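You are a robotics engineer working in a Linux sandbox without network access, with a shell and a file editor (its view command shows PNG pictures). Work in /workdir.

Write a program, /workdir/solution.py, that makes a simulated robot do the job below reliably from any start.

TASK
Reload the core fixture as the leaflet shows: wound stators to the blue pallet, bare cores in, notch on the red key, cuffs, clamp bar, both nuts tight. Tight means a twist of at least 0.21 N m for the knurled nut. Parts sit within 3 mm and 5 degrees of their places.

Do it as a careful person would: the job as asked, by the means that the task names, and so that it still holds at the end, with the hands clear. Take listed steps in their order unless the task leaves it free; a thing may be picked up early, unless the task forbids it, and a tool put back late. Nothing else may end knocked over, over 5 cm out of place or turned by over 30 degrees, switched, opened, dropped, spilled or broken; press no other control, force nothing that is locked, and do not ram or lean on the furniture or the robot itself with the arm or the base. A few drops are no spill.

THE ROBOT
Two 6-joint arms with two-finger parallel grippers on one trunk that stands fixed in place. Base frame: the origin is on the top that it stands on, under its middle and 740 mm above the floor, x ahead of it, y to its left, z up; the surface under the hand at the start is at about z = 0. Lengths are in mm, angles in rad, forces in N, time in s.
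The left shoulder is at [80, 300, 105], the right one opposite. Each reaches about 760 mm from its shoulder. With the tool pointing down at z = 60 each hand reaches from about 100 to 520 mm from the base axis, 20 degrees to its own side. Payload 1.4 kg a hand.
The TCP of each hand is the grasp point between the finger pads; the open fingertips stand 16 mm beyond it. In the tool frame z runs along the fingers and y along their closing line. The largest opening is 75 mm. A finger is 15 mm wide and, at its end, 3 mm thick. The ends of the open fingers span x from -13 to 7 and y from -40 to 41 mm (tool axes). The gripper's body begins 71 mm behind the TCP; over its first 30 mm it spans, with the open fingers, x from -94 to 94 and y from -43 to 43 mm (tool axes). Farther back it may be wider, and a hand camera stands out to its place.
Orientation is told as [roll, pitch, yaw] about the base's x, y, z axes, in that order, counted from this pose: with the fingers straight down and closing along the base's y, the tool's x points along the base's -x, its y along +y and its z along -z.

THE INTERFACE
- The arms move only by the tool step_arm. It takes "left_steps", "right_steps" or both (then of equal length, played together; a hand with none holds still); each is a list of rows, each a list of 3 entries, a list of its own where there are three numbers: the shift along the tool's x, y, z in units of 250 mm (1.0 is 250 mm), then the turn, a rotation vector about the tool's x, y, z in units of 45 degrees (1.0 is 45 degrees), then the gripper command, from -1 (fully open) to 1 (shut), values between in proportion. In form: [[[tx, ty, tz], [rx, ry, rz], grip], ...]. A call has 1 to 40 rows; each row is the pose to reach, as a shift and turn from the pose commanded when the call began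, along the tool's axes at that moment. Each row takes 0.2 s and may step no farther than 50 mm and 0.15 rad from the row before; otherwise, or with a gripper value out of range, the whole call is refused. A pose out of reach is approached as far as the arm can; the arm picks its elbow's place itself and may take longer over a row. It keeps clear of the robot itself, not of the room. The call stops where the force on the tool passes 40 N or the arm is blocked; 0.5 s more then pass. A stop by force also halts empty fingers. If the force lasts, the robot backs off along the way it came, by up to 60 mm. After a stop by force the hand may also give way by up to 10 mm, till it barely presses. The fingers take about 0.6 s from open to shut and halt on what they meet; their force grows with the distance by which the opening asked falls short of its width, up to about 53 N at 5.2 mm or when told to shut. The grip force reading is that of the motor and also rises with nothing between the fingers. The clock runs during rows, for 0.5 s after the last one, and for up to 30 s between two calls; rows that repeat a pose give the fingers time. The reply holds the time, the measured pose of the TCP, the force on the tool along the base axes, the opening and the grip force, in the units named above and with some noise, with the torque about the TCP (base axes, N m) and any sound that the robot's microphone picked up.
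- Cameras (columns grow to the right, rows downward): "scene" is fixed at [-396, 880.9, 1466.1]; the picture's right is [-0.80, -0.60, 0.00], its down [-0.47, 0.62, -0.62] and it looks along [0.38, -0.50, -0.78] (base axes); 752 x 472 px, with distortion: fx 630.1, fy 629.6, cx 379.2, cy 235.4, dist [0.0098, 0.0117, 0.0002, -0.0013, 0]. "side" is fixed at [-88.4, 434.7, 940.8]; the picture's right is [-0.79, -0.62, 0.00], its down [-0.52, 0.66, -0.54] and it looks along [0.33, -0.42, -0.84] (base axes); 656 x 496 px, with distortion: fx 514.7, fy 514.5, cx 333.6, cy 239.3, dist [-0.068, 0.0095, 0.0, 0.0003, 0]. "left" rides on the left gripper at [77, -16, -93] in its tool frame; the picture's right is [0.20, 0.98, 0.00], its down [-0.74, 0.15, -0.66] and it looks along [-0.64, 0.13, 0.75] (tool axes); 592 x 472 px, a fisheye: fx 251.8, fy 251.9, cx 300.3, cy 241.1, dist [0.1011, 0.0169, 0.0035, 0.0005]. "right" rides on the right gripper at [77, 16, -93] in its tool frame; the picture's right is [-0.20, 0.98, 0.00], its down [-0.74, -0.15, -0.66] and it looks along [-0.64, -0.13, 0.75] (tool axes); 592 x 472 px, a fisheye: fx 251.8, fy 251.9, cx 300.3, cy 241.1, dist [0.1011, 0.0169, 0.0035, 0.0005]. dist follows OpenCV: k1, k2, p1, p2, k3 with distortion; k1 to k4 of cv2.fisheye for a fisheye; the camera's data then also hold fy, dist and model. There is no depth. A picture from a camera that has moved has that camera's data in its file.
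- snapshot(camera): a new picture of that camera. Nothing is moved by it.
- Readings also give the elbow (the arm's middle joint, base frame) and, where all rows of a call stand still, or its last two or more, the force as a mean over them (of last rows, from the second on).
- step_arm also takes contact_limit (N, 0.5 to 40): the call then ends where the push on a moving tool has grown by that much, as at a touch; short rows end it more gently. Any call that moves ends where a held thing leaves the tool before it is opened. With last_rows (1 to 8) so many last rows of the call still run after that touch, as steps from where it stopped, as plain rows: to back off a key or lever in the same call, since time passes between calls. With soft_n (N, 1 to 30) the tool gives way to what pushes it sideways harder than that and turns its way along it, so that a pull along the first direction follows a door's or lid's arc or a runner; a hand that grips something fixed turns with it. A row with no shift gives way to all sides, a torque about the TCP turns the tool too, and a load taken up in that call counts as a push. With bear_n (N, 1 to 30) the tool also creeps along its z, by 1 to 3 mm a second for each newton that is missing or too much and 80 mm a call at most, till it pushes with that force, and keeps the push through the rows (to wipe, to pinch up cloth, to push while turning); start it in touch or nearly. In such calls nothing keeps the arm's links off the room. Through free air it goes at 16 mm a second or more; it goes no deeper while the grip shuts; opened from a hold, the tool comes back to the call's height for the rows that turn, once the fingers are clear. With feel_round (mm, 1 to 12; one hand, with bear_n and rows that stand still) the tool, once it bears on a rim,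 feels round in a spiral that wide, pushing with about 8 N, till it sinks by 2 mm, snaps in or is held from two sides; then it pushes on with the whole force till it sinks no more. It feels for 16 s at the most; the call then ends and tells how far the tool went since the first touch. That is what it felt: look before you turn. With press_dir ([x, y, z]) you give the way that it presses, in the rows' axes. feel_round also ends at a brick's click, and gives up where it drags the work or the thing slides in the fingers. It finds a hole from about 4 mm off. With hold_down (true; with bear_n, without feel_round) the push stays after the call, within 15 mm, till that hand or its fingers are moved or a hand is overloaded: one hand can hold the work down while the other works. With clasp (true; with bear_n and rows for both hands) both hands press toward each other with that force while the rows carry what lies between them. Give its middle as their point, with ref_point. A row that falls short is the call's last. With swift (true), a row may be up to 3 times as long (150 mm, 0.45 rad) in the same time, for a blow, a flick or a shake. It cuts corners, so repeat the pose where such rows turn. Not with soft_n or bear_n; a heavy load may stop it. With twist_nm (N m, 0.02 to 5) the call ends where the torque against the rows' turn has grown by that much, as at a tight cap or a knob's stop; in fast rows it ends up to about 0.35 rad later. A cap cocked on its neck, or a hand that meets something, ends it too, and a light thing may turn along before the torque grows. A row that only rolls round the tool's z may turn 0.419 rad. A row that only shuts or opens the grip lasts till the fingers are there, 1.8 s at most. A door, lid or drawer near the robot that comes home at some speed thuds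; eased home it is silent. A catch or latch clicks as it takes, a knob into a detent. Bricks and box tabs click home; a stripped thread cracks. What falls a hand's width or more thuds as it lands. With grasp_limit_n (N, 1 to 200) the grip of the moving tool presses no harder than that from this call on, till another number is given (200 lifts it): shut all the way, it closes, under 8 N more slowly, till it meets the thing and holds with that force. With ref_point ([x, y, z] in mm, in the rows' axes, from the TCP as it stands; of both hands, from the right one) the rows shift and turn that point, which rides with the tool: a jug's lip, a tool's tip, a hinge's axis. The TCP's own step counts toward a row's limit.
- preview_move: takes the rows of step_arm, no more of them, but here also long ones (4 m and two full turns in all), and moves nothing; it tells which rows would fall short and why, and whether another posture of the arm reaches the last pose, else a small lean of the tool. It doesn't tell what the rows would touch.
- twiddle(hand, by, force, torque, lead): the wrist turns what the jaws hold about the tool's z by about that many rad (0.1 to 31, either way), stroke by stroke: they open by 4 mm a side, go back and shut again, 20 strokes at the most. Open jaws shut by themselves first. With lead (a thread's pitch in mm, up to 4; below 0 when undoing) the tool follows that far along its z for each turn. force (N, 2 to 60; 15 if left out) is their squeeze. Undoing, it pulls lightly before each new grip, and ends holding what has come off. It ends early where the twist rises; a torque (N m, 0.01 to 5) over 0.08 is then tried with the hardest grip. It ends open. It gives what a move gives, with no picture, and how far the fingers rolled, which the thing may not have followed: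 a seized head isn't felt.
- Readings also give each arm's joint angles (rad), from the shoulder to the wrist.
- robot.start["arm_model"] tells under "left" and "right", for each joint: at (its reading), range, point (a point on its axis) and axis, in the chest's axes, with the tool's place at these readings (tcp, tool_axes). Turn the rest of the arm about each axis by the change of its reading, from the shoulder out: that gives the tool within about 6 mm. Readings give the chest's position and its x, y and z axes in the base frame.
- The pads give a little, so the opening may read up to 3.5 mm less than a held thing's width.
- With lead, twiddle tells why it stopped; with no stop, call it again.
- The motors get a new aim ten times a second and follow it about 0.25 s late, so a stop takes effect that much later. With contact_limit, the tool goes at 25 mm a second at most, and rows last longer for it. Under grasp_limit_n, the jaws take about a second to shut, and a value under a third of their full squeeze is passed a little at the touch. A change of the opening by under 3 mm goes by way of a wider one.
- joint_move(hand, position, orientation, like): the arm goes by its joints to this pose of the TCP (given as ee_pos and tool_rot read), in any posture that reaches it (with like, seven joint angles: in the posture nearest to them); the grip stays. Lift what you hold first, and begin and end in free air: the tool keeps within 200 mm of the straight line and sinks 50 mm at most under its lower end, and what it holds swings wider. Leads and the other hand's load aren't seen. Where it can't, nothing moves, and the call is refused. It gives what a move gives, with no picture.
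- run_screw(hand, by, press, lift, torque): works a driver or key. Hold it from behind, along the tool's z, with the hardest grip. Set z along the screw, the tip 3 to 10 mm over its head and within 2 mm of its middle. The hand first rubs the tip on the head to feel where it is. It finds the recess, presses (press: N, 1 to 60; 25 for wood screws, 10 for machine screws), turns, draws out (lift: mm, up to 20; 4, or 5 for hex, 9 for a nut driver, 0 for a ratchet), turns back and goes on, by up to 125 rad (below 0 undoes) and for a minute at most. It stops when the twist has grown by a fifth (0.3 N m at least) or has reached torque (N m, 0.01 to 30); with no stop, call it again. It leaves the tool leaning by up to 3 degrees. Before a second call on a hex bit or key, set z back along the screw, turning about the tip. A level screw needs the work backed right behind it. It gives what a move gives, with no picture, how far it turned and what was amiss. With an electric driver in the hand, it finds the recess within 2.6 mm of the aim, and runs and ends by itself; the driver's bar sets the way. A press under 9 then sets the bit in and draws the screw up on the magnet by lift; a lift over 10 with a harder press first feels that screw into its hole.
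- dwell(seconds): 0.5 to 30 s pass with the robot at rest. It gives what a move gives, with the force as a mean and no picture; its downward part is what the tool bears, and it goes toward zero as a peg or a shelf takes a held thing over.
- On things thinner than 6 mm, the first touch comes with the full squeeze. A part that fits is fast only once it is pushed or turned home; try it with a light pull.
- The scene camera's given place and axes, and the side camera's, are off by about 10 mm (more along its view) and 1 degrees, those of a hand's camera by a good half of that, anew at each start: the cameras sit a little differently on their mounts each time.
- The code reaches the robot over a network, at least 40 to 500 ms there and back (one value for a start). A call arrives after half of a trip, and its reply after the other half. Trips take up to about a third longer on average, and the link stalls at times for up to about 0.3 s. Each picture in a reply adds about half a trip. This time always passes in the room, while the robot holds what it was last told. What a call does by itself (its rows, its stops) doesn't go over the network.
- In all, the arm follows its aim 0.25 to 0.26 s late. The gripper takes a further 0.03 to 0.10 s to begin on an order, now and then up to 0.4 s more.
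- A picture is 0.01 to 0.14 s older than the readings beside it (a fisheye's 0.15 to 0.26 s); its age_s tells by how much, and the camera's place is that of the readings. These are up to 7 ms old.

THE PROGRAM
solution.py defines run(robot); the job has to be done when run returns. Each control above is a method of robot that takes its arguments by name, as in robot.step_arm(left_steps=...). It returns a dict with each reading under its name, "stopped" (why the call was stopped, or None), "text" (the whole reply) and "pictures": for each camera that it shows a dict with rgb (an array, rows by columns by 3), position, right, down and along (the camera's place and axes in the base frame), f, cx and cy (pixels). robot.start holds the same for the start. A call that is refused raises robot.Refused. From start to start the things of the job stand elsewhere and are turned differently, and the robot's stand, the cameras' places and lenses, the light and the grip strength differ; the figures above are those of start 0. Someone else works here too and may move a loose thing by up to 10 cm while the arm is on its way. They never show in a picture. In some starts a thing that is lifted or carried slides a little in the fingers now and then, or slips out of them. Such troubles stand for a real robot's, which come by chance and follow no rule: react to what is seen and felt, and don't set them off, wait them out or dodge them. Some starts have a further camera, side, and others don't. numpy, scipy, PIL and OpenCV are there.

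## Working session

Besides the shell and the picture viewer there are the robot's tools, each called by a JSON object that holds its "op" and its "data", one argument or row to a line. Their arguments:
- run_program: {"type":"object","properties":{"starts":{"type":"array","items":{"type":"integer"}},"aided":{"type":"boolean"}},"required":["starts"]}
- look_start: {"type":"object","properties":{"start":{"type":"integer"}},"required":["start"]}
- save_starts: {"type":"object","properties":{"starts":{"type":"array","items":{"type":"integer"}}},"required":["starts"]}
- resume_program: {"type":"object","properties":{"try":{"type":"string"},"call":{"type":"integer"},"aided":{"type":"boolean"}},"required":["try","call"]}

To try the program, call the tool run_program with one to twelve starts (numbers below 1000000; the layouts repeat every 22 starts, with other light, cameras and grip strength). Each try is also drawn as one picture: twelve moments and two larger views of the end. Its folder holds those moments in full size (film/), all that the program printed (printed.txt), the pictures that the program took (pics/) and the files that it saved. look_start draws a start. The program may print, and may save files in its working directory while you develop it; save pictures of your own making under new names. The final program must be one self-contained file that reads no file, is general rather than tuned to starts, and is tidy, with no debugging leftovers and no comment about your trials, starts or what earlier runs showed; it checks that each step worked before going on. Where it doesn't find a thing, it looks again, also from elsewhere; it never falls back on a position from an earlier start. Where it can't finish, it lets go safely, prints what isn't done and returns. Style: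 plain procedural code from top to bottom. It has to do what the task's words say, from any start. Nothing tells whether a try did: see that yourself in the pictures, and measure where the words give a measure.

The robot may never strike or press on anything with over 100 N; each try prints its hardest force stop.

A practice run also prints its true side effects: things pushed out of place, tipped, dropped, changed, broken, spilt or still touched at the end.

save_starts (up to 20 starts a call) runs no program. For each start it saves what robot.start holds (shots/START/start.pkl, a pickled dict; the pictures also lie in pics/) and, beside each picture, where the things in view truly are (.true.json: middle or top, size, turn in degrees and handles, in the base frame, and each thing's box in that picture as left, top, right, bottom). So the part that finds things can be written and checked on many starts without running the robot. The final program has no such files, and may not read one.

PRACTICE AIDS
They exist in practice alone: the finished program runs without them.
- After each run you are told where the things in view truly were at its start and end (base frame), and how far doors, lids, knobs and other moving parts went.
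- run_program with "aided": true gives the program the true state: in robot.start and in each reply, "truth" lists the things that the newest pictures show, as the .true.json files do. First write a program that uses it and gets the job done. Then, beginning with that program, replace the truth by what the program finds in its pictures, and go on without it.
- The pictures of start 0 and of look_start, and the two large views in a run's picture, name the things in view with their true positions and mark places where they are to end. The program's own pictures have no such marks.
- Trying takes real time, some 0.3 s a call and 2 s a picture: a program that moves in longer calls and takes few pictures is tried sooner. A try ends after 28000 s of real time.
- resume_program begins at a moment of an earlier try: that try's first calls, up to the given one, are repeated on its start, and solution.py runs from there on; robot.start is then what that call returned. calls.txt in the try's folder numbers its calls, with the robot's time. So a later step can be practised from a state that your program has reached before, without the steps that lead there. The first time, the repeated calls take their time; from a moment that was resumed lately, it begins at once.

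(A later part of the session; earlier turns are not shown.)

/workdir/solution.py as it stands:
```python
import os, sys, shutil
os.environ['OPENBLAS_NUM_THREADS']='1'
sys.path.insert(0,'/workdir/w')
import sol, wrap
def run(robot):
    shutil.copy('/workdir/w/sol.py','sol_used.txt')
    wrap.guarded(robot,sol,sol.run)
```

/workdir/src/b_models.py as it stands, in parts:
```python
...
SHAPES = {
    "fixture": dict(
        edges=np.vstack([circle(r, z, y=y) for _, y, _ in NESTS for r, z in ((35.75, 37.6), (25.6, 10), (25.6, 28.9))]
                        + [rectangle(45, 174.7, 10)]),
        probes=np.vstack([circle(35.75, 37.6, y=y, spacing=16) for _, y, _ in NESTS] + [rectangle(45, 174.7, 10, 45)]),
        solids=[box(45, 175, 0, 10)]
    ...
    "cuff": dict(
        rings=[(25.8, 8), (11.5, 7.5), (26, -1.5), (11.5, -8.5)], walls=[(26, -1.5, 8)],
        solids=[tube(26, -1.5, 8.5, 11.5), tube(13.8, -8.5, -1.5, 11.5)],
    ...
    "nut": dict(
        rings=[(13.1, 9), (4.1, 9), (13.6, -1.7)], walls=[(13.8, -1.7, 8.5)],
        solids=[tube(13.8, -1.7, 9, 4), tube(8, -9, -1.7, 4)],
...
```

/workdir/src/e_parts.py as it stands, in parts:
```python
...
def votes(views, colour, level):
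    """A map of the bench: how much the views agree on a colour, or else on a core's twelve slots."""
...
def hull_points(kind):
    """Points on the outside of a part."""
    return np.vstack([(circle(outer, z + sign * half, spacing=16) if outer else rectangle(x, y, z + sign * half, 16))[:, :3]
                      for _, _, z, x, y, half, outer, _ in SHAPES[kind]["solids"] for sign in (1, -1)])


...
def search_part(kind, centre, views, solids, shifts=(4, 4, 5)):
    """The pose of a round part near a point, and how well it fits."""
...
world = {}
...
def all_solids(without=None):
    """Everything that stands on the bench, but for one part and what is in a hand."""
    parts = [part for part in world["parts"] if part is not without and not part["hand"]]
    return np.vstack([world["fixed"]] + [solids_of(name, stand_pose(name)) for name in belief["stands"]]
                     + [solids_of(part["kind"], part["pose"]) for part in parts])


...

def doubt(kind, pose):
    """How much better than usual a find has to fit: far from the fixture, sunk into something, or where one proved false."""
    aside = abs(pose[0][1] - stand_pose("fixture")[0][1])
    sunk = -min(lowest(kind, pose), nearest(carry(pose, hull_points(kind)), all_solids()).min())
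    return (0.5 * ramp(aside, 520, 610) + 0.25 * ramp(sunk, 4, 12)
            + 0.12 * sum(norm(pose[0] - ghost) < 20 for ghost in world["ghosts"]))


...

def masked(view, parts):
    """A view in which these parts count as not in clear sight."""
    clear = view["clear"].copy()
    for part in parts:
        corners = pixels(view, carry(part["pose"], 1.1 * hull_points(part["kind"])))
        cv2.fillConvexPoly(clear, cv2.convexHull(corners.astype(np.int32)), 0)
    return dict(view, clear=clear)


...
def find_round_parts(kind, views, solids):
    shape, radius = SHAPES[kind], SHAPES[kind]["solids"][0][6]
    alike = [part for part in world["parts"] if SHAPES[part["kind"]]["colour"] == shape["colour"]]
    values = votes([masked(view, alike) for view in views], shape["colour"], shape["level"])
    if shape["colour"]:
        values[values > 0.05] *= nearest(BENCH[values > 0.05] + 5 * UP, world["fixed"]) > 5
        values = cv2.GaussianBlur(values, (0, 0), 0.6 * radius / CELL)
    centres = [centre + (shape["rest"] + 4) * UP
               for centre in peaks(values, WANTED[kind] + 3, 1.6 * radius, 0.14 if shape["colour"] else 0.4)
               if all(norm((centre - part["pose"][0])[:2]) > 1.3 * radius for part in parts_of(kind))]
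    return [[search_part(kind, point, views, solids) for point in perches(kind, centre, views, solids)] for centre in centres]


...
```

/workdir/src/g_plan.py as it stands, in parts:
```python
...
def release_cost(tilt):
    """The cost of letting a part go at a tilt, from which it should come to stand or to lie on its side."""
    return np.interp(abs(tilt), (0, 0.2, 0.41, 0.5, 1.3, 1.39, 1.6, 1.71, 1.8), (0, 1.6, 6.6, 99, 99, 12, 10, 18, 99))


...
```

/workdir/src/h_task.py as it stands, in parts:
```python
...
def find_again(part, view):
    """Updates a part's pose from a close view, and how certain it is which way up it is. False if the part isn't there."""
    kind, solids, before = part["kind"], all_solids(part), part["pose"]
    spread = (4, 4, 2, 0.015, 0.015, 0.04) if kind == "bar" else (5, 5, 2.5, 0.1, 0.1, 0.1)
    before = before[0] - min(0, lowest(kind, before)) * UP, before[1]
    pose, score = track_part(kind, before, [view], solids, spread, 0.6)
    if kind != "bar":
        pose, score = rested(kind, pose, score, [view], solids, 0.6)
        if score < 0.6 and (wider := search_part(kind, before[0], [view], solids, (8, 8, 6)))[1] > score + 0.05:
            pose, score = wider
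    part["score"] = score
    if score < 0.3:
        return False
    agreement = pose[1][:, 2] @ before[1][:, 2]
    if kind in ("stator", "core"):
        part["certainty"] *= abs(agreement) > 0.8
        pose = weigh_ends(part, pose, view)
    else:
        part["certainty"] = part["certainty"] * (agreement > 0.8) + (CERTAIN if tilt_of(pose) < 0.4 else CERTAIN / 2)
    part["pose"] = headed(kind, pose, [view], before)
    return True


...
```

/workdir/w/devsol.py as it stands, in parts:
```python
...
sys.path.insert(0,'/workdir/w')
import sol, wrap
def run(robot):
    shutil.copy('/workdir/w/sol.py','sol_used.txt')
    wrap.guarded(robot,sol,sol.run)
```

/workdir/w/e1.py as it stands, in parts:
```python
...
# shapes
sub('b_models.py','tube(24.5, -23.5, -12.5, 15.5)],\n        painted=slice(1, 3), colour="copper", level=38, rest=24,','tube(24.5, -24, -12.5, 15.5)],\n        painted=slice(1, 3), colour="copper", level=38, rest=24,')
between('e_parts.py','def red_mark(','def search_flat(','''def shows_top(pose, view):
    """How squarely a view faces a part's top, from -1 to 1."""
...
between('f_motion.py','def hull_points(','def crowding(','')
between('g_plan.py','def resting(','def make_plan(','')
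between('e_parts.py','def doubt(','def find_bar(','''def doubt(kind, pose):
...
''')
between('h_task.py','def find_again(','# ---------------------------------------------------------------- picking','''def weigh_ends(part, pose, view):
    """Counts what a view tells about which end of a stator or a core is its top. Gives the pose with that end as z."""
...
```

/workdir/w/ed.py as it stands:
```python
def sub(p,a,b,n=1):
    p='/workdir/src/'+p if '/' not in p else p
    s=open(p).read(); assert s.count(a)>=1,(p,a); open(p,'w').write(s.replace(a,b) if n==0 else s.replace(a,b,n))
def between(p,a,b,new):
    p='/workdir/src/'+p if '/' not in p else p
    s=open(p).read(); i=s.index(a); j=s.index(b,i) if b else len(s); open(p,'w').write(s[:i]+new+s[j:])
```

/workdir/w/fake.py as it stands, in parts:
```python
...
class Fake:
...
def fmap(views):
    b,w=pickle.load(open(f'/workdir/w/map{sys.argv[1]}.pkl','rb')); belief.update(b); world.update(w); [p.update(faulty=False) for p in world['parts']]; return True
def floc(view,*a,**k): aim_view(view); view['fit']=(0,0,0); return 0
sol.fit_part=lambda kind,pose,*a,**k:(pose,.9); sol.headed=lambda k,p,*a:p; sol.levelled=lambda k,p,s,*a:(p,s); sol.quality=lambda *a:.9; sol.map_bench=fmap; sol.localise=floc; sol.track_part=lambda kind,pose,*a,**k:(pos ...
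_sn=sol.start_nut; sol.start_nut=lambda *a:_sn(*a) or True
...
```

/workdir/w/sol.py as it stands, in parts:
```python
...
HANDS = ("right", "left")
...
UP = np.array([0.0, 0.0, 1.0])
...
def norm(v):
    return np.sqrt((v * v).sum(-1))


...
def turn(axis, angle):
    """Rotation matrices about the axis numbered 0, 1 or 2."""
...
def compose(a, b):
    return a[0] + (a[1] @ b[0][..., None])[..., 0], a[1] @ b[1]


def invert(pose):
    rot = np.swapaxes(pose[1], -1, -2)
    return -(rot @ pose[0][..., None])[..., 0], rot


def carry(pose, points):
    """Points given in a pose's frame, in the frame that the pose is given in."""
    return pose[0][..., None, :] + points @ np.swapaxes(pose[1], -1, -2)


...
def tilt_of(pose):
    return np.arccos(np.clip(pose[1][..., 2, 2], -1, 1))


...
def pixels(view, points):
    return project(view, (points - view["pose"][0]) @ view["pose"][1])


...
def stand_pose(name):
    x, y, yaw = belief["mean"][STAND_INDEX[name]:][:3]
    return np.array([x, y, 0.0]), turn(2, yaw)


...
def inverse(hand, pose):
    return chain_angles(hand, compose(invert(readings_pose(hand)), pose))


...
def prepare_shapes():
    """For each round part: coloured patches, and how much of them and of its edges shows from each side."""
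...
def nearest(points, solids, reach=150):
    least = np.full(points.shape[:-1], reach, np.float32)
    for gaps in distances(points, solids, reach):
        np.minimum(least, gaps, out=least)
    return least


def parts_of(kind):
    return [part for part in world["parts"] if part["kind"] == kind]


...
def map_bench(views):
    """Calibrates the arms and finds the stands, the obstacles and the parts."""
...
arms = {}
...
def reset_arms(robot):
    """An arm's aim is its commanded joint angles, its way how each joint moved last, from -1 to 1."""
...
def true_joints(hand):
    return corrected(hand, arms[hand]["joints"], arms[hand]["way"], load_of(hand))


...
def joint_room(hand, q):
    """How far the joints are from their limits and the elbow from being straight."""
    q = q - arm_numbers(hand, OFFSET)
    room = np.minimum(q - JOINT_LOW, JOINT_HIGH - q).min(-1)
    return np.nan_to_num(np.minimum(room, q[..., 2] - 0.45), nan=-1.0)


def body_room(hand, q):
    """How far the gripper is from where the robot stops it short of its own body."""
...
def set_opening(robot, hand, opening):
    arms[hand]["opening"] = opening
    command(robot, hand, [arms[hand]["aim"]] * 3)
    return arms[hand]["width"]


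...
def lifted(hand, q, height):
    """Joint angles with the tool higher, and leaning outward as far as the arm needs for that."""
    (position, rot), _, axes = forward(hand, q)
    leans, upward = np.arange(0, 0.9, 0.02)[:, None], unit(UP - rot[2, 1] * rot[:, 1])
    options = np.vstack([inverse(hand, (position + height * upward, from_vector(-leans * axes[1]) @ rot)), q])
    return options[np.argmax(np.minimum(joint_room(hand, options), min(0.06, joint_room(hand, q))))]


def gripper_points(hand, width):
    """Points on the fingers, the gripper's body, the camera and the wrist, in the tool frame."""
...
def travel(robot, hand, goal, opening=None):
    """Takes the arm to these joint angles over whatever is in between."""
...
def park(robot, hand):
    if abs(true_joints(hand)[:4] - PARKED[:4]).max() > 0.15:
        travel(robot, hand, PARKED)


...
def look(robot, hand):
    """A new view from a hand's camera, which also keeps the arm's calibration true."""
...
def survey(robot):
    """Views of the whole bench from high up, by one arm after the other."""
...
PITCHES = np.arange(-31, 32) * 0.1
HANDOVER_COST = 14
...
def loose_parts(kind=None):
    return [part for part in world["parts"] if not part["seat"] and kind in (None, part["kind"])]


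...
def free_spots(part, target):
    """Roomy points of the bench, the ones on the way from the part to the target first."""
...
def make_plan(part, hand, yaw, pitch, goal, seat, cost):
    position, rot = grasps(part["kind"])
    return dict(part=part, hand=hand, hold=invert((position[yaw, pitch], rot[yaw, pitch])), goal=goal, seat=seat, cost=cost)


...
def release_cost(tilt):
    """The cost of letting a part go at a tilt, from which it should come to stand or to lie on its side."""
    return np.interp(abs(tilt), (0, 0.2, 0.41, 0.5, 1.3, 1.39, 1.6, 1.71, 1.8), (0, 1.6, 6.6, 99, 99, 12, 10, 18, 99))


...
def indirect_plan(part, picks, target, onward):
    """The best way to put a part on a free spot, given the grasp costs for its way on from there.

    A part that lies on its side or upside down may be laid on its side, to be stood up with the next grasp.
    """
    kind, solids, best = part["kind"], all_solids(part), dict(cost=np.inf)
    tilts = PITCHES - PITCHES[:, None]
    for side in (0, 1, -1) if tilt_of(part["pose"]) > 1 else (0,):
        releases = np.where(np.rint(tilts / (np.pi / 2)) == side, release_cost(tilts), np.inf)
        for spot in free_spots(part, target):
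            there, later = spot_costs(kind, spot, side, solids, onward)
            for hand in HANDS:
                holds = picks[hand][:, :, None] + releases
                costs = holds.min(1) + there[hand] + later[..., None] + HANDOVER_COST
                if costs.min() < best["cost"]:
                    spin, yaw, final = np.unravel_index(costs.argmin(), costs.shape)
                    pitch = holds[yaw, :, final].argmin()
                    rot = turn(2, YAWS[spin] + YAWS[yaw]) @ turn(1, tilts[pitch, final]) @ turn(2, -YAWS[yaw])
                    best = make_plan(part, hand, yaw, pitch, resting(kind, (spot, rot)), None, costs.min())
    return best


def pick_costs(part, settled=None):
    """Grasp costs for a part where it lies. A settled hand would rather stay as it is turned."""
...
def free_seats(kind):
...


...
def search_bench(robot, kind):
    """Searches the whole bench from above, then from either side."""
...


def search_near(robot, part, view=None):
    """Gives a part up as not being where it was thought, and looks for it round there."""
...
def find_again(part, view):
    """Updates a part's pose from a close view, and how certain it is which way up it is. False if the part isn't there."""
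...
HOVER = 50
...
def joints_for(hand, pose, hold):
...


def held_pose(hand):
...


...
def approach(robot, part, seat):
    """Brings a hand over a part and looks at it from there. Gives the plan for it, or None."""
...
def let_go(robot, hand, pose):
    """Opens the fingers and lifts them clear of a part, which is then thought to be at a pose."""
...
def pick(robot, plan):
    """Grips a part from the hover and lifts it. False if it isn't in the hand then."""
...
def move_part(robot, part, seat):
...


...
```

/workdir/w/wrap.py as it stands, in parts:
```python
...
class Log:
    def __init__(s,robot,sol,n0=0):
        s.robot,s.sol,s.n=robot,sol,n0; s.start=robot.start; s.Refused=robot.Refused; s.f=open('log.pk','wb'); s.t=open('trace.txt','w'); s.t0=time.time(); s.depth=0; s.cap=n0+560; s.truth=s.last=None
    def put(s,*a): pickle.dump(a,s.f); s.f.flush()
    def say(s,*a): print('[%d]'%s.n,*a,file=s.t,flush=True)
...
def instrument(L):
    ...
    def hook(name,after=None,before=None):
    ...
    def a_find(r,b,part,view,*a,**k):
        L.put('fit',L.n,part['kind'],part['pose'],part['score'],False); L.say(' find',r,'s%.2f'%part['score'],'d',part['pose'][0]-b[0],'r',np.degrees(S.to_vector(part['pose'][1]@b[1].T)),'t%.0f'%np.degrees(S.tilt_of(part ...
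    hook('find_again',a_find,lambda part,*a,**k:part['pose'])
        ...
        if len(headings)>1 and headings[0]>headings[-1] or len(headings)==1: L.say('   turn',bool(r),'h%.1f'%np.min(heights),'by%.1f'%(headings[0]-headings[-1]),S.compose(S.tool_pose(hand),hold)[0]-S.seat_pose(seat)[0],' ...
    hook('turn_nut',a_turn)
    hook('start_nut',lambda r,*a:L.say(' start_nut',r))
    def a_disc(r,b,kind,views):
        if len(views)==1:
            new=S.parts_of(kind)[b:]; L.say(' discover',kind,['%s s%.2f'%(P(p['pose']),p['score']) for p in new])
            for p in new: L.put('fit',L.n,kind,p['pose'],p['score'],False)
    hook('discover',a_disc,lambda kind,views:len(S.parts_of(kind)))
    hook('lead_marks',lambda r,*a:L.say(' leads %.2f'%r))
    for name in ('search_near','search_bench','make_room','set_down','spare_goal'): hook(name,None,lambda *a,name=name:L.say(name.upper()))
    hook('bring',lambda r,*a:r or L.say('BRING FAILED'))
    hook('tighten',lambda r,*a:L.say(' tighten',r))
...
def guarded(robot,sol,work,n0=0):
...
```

View /workdir/w/b.png

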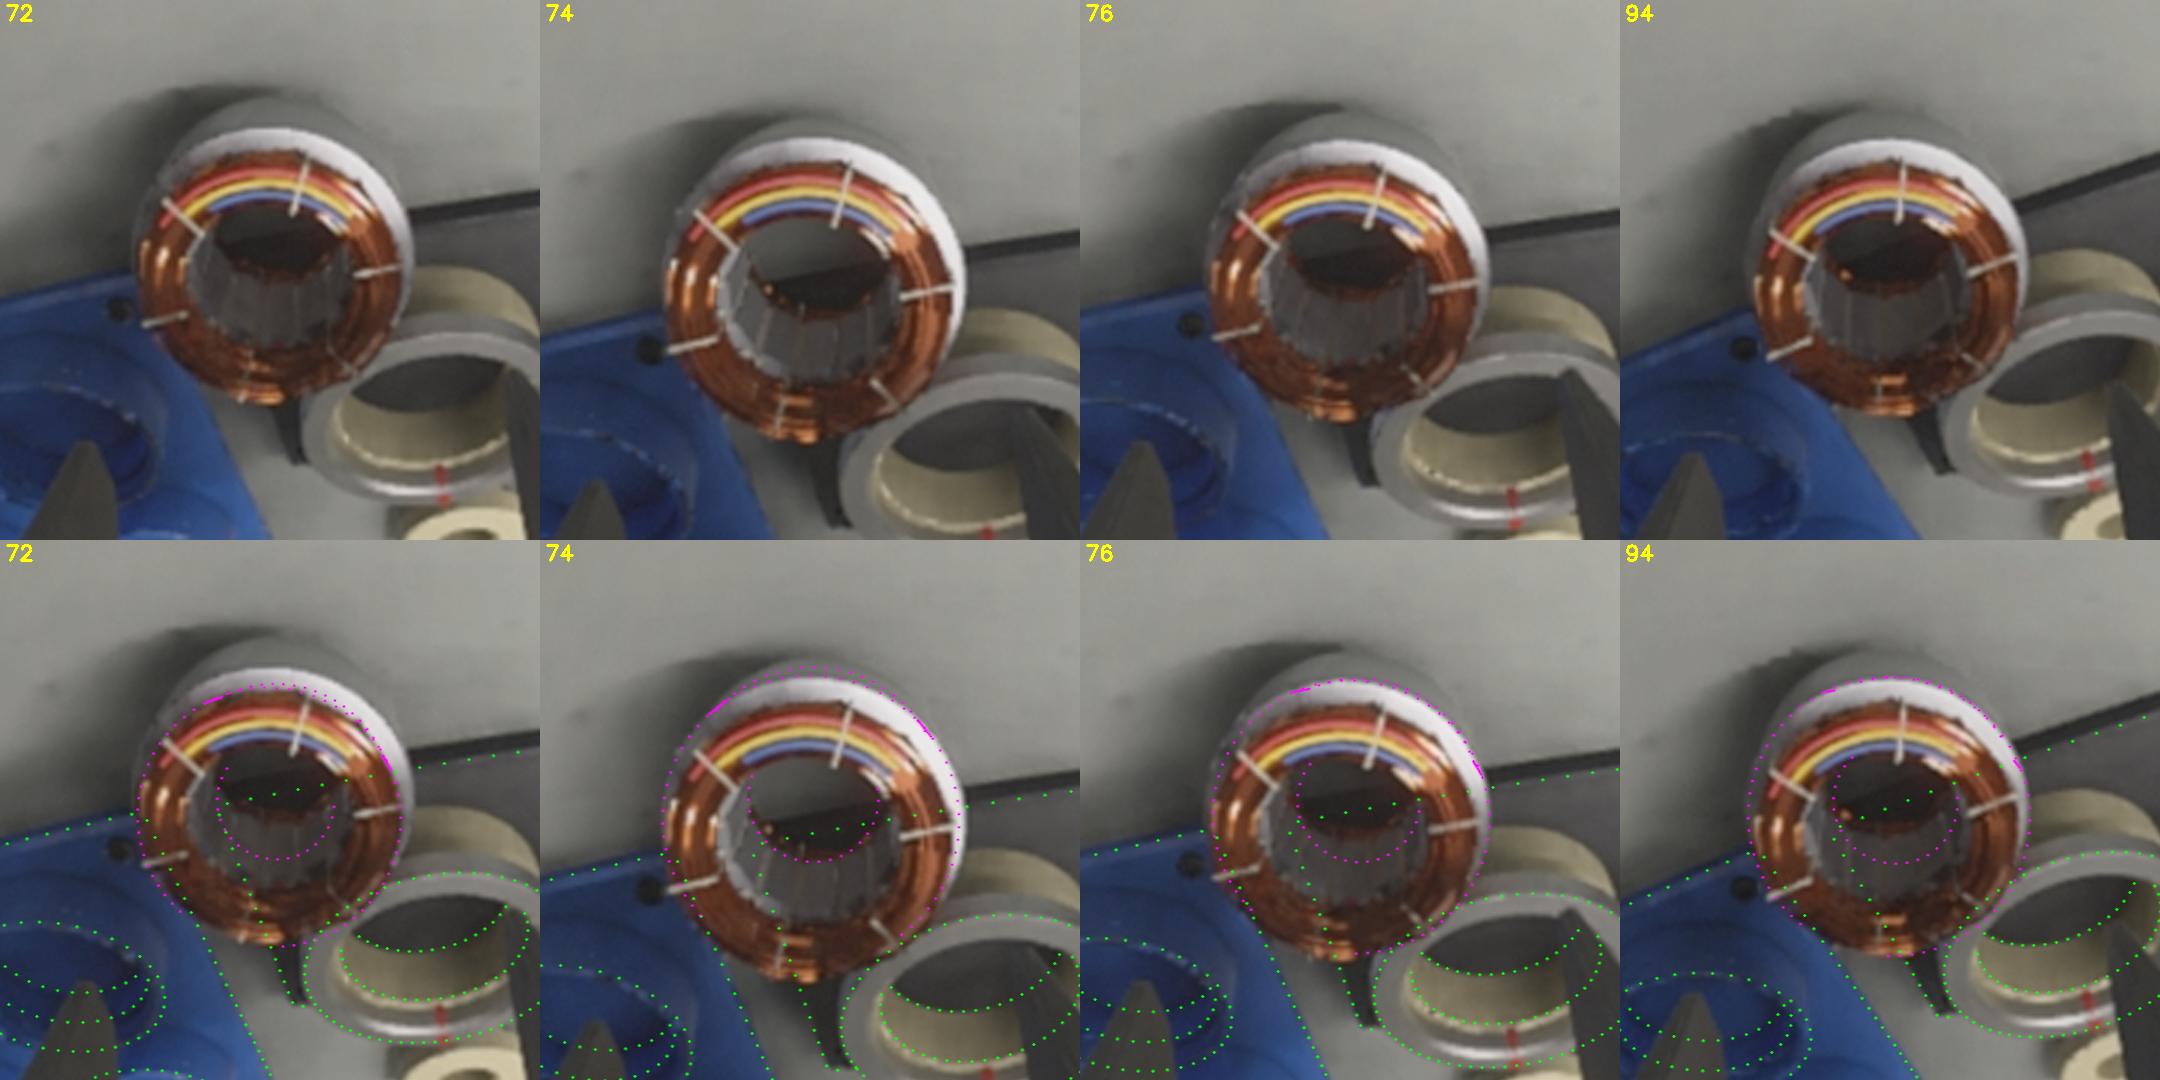

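View /workdir/w/a.png

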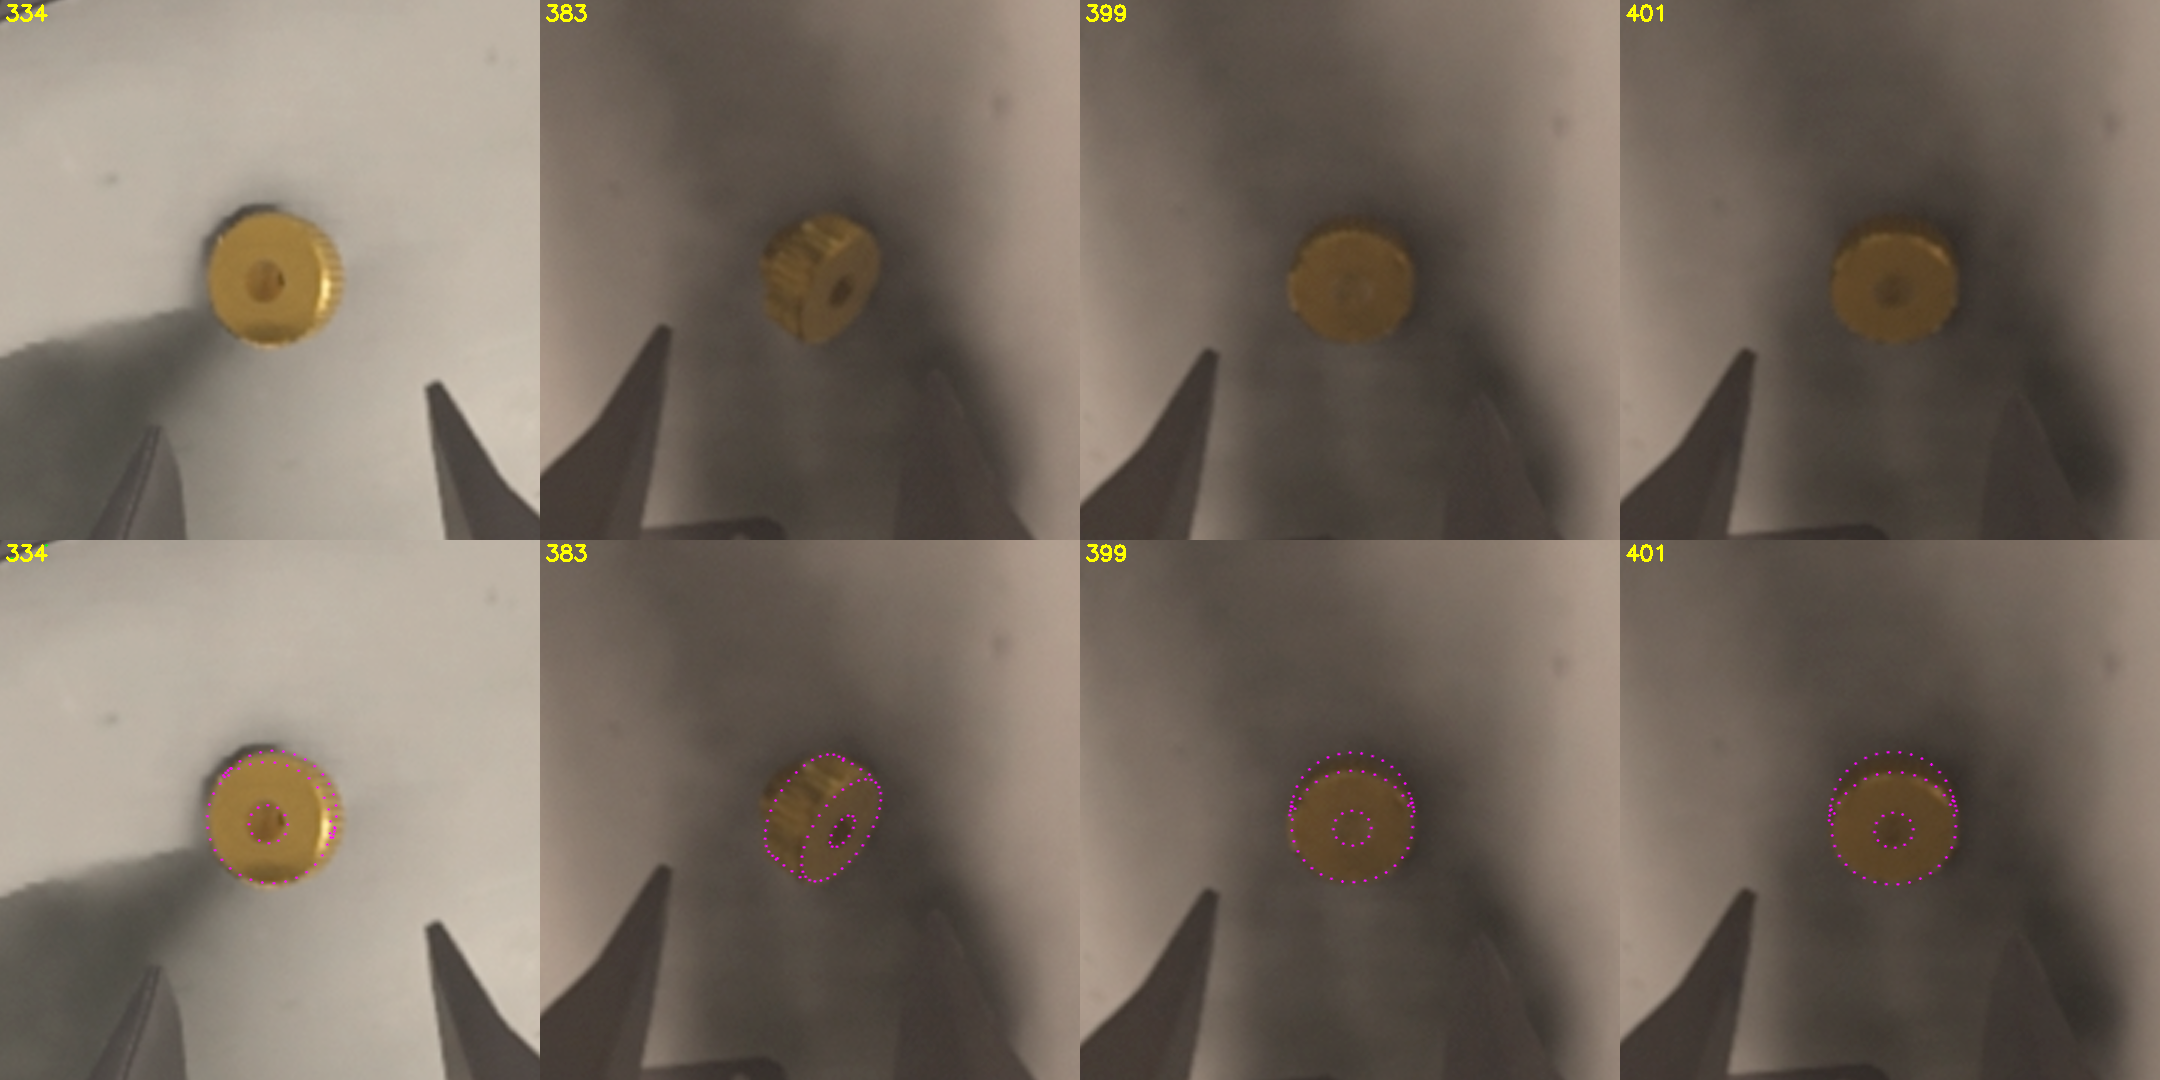

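```bash
cd /workdir/w; cat > e2.py <<'E'
from ed import *
sub('b_models.py','rings=[(13.1, 9), (4.1, 9), (13.6, -1.7)]','rings=[(13.1, 9), (4.1, 9), (13.6, -1.7), (8, -9), (4.1, -9)]')
sub('b_models.py','rings=[(25.8, 8), (11.5, 7.5), (26, -1.5), (11.5, -8.5)]','rings=[(25.8, 8), (11.5, 7.5), (26, -1.5), (11.5, -8.5), (13.8, -8.5)]')
sub('g_plan.py','(0, 0.2, 0.41, 0.5, 1.3, 1.39, 1.6, 1.71, 1.8), (0, 1.6, 6.6, 99, 99, 12, 10, 18, 99))','(0, 0.2, 0.41, 0.5, 1.2, 1.29, 1.55, 1.91, 2), (0, 1.6, 6.6, 99, 99, 15, 8, 26, 99))')
sub('h_task.py','''        if score < 0.6 and (wider := search_part(kind, before[0], [view], solids, (8, 8, 6)))[1] > score + 0.05:
            pose, score = wider
''','''    if kind != "bar" and score < 0.6:
        other, fit = search_part(kind, before[0], [masked(view, kind, part)], solids, (8, 8, 6))
        pose, score = (other, fit) if other and fit - doubt(kind, other, part) > score + 0.05 else (pose, score)
''')
sub('e_parts.py','''def masked(view, parts):
    """A view in which these parts count as not in clear sight."""
    clear = view["clear"].copy()
    for part in parts:
        corners = pixels(view, carry(part["pose"], 1.1 * hull_points(part["kind"])))
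        cv2.fillConvexPoly(clear, cv2.convexHull(corners.astype(np.int32)), 0)
''','''def masked(view, kind, without=None):
    """A view in which the known parts of a kind's colour, but for one, count as not in clear sight."""
    clear = view["clear"].copy()
    for part in world["parts"]:
        if part is not without and SHAPES[part["kind"]]["colour"] == SHAPES[kind]["colour"]:
            corners = pixels(view, carry(part["pose"], 1.1 * hull_points(part["kind"])))
            cv2.fillConvexPoly(clear, cv2.convexHull(corners.astype(np.int32)), 0)
''')
sub('e_parts.py','''    alike = [part for part in world["parts"] if SHAPES[part["kind"]]["colour"] == shape["colour"]]
    values = votes([masked(view, alike) for view in views], shape["colour"], shape["level"])
''','''    values = votes([masked(view, kind) for view in views], shape["colour"], shape["level"])
''')
sub('e_parts.py','def doubt(kind, pose):','def doubt(kind, pose, without=None):')
sub('e_parts.py','hull_points(kind)), all_solids()).min())\n    return (0.5','hull_points(kind)), all_solids(without)).min())\n    return (0.5')
E
python e2.py; python build.py; export OPENBLAS_NUM_THREADS=1; (python t61.py cases.pkl nut,cuff > o1.txt 2>&1 & python t58.py 020_start235 92 > o2.txt 2>&1; wait); cat o1.txt o2.txt
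```

```text
226 210 cuff True FAR s0.30 (was 0.33) tilt 66 true 0 z 22.6 true 58 cert 1.5 moved 0.3
226 215 cuff False near s0.00 (was 0.00) tilt 41 true 0 z 28.9 true 58 cert 0 moved 0.0
228 334 nut True near s0.67 (was 0.56) tilt 49 true 48 z 11.8 true 12 cert 1.5 moved 5.5
228 337 nut True near s0.67 (was 0.57) tilt 49 true 48 z 12.2 true 12 cert 1.5 moved 3.0
228 383 nut True near s0.51 (was 0.52) tilt 49 true 49 z 12.4 true 12 cert 1.5 moved 3.9
228 386 nut True near s0.61 (was 0.63) tilt 50 true 49 z 11.8 true 12 cert 1.5 moved 0.1
228 401 nut True near s0.61 (was 0.61) tilt 7 true 0 z 9.4 true 9 cert 3 moved 0.1
cuff 104 [[0.11, 0.77, 0.84], [0.12, 0.12, 0.47]]
nut 51 [[0.52, 0.75, 0.8], [0.1, 0.1, 0.52]]
stator [125. 160.  28.] asis r c32 th1.8->[ 450. -420.] t86 | r c6 th0.6->seat 7.6s
stator [125. 160.  28.] flip r c37 th2.3->[ 200. -370.] t92 | r c9 th0.8->seat 6.0s
stator [125. 160.  28.] side l c30 th1.3->[ 140. -170.] t23 | r c0 th0.0->seat 7.2s
core [336. 515.  11.] asis l c6 th0.0->seat 0.4s
core [336. 515.  11.] flip l c38 th2.3->[190. 490.] t92 | l c18 th0.8->seat 6.8s
core [336. 515.  11.] side l c30 th1.2->[ 140. -170.] t23 | r c1 th0.0->seat 7.4s
cuff [356. 140.   8.] asis l c5 th0.1->seat 0.6s
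cuff [356. 140.   8.] flip l c50 th2.6->[ 140. -170.] t97 | r c19 th1.0->seat 5.5s
cuff [356. 140.   8.] side l c31 th1.6->[120. -40.] t86 | r c9 th0.6->seat 5.5s
nut [482. 137.  10.] asis l c5 th0.0->seat 0.4s
nut [482. 137.  10.] flip l c57 th2.6->[450. 390.] t103 | l c29 th1.7->[190. 490.] t86 | l c19 th0.8->[190. 490.] t11 | l c0 th0.0->seat 14.0s
nut [482. 137.  10.] side l c34 th1.9->[120. -40.] t86 | r c19 th0.7->[ 210. -450.] t6 | r c1 th0.0->seat 12.3s
```

```bash
cd /workdir/w; cat > e3.py <<'E'
from ed import *
sub('g_plan.py','''        releases = np.where(np.rint(tilts / (np.pi / 2)) == side, release_cost(tilts), np.inf)
''','''        releases = np.where(np.rint(tilts / (np.pi / 2)) == side, release_cost(tilts), np.inf)
        releases += HANDOVER_COST * (side and tilt_of(part["pose"]) < 2)
''')
sub('./wrap.py',"s.cap=n0+560","s.cap=n0+800")
sub('./wrap.py',"'t%.0f'%np.degrees(S.tilt_of(part['pose'])),'loc","'t%.0f c%g'%(np.degrees(S.tilt_of(part['pose'])),part['certainty']),'loc")
sub('./wrap.py',"hook('lead_marks',lambda r,*a:L.say(' leads %.2f'%r))","hook('lead_marks',lambda r,*a:r>.14 or L.say(' leads %.2f'%r))")
sub('./wrap.py',"for name in ('search_near',","for name in ('find_top','search_near',")
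E
python e3.py; python build.py
cat > dropx.py <<'E'
"""dev: toss parts on purpose, then let the program recover them"""
import numpy as np, sol as S
from sol import *
def toss(L,part,rng,tilt,over):
    kind=part['kind']; plan=S.approach(L,part,None)
    if not plan: return False
    hand=plan['hand']; picks=S.pick_costs(part,hand)[hand]-(9*abs(PITCHES) if tilt>2 else 0)
    yaw,pitch=np.unravel_index(picks.argmin(),picks.shape); plan=L.plan=S.make_plan(part,hand,yaw,pitch,plan['goal'],None,0)
    S.travel(L,hand,S.lifted(hand,S.joints_for(hand,part['pose'],plan['hold']),HOVER)); S.find_again(part,S.look(L,hand))
    if not S.pick(L,plan): return False
    return let_fall(L,hand,rng,tilt,over)
def let_fall(L,hand,rng,tilt,over):
    part=arms[hand]['part']; kind=part['kind']; hold=arms[hand]['hold']; c=hold[1][1]; sq=turn(2,np.arctan2(c[0],c[1])); n=1500
    if over: at=carry(S.stand_pose('fixture'),rng.uniform(-1,1,(n,3))*[45,170,0])+(rng.uniform(105,125) +20*(kind=='stator'))*UP
    else: at=np.array(S.free_spots(part,part['pose'][0])[:4])[rng.integers(0,4,n)]+(55+SHAPES[kind]['width']/2)*UP
    t=rng.choice([-1,1],n)*rng.uniform(0,3,n); poses=at,turn(2,rng.uniform(0,7,n))@turn(1,t)@sq; tools=compose(poses,invert(hold)); q=S.inverse(hand,tools)
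    P=carry(tools,S.gripper_points(hand,70)); ok=(S.joint_room(hand,q)>.15)&(S.body_room(hand,q)>15)&(np.minimum(S.nearest(P,S.all_solids()),P[...,2]).min(1)>18)
    cost=np.where(ok,abs(abs(t)-tilt)+.1*norm(np.nan_to_num(q)-S.true_joints(hand)),99); k=cost.argmin()
    if cost[k]<99: S.travel(L,hand,q[k])
    L.say('TOSS',kind,S.held_pose(hand)[0],'tilt %.0f'%np.degrees(tilt_of(S.held_pose(hand))))
    S.set_opening(L,hand,75); return hand
def work(L):
    S.prepare_shapes(); S.reset_arms(L); assert S.map_bench(S.survey(L))
    rng=np.random.default_rng(int(abs(S.stand_pose('fixture')[0][1])*1000))
    for kind,tilt,over in (('nut',2.8,0),('cuff',2.8,0),('core',2.8,0),('stator',2.8,0),('nut',rng.uniform(0,1.5),1),('cuff',rng.uniform(0,1),1),('core',rng.uniform(0,1),1),('stator',rng.uniform(0,1),1)):
        C=[p for p in S.loose_parts(kind) if tilt_of(p['pose'])<.6 and not p.get('used')] or [p for p in S.loose_parts(kind) if tilt_of(p['pose'])<.6]
        if not C: continue
        part=min(C,key=lambda p:min(c.min() for c in S.pick_costs(p).values())); L.say('=====',kind,tilt,over)
        hand=toss(L,part,rng,tilt,over)
        if not hand: continue
        S.let_go(L,hand,S.held_pose(hand)); others=[p for p in S.parts_of(kind) if p is not part]; S.search_near(L,part)
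        for k in range(6):
            new=[p for p in S.parts_of(kind) if not any(p is o for o in others)]
            if not new:
                if k>2 or not S.search_bench(L,kind): L.say('LOST'); break
                continue
            p=new[-1]; p['used']=True
            if p['seat'] or kind in('nut','cuff') and k and tilt_of(p['pose'])<.15 and p['certainty']>=3 and p['pose'][0][2]<14: L.say('RECOVERED',kind,k); break
            S.move_part(L,p,S.free_seats(kind)[0] if kind in('stator','core') else None)
        else: L.say('GAVE UP',kind)
    for h in HANDS: S.park(L,h)
E
sed 's/import sol, wrap/import sol, wrap, dropx/; s/sol.run)/dropx.work)/' devsol.py > ../solution.py
cat > fake2.py <<'E'
import sys; sys.argv=['x','131']
from fake import *
import dropx
def fmap2(views):
    fmap(views); [p.update(certainty=0) for p in world['parts']]; return True
sol.map_bench=fmap2; sol.rested=lambda k,p,s,*a:(p,s); sol.lead_marks=lambda *a:.3; sol.red_mark=lambda *a:(0,.3); sol.search_bench=lambda *a:False
F=Fake()
def work(L): F.L=L; dropx.work(L)
wrap.guarded(F,sol,work)
E
sed -i 's/p.update(faulty=False)/p.update(faulty=False,certainty=0)/; s/sol.levelled=lambda k,p,s,\*a:(p,s)/sol.rested=lambda k,p,s,*a:(p,s); sol.lead_marks=lambda *a:.3; sol.red_mark=lambda *a:(0,.3)/' fake.py
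(timeout 500 python fake2.py; grep -E "TOSS|=====|LOST|RECOV|end |Error" /tmp/fk/trace.txt | head -40)
```

```text
[40] ===== nut 2.8 0
[49] TOSS nut [459.9 249.9  68.9] tilt 87
[68] RECOVERED nut 1
[68] ===== cuff 2.8 0
[78] TOSS cuff [120.  70.  81.] tilt 62
[102] RECOVERED cuff 1
[102] ===== core 2.8 0
[112] TOSS core [120.   69.8  82.9] tilt 63
[131] RECOVERED core 1
[131] ===== stator 2.8 0
[140] TOSS stator [110.   59.8  82.9] tilt 80
[159] RECOVERED stator 1
[159] ===== nut 0.045523605659707256 1
[168] TOSS nut [ 255.1 -331.4  118.7] tilt 4
[185] RECOVERED nut 1
[185] ===== cuff 0.5055401155528533 1
[194] TOSS cuff [212.9 -81.4 117.2] tilt 30
[216] RECOVERED cuff 1
[216] ===== core 0.6790371265647591 1
[225] TOSS core [236.1 -17.2 116. ] tilt 37
[245] RECOVERED core 1
[245] ===== stator 0.8174263025529377 1
[254] TOSS stator [ 242.  -195.5  128.7] tilt 46
[275] RECOVERED stator 1
[276] end 58s real 67s cpu
```

```bash
cd /workdir/w; python - <<'E'
from ed import *
sub('./dropx.py','n=1500','n=30000')
sub('./dropx.py',"[:4])[rng.integers(0,4,n)]+(55+SHAPES[kind]['width']/2)*UP","[:12])[rng.integers(0,10,n)]+rng.uniform(50,150,(n,1))*UP")
sub('./dropx.py',"    P=carry(tools,","    k=S.joint_room(hand,q)>.15; q,t,at=q[k],t[k],at[k]; tools=tools[0][k],tools[1][k]\n    P=carry(tools,")
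sub('./dropx.py',"+.1*norm(","+at[:,2]/200+.05*norm(")
sub('./dropx.py',"9*abs(PITCHES)","20*np.minimum(abs(PITCHES),.7)")
E
(timeout 500 python fake2.py; grep -E "TOSS|LOST|end |Error" /tmp/fk/trace.txt | head -40)
```

```text
EXC orkdir/w/dropx.py", line 15, in let_fall
    else: at=np.array(S.free_spots(part,part['pose'][0])[:12])[rng.integers(0,10,n)]+rng.uniform(50,150,(n,1))*UP
             ~~~~~~~~~~~~~~~~~~~~~~~~~~~~~~~~~~~~~~~~~~~~~~~~~^^^^^^^^^^^^^^^^^^^^^^
IndexError: index 8 is out of bounds for axis 0 with size 8

[49] TOSS nut [ 160.  -480.   122.3] tilt 116
[76] TOSS cuff [150.  210.  110.8] tilt 105
IndexError: index 8 is out of bounds for axis 0 with size 8
[102] end 20s real 23s cpu
```

```bash
cd /workdir/w; python - <<'E'
from ed import *
sub('./dropx.py',"np.array(S.free_spots(part,part['pose'][0])[:12])[rng.integers(0,10,n)]","rng.choice(np.array([s for s in S.free_spots(part,part['pose'][0]) if abs(s[1])<430]),n)")
sub('./dropx.py',"rng.uniform(50,150,(n,1))","rng.uniform(50,190,(n,1))")
sub('./dropx.py',"at[:,2]/200","at[:,2]/250")
E
(timeout 500 python fake2.py; grep -E "TOSS|LOST|end |Error" /tmp/fk/trace.txt | head -40)
```

```text
[49] TOSS nut [200.  260.   67.3] tilt 98
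[77] TOSS cuff [190.  250.  129.7] tilt 114
[105] TOSS core [189.9 249.9  87.9] tilt 98
[119] TOSS stator [109.9  59.9 124.5] tilt 110
[147] TOSS nut [ 238.9 -288.   107.4] tilt 2
[177] TOSS cuff [ 231.2 -129.5  118.2] tilt 29
[208] TOSS core [240.9 -12.5 121. ] tilt 39
[237] TOSS stator [ 192.8 -124.9  135.2] tilt 46
[261] end 58s real 70s cpu
```

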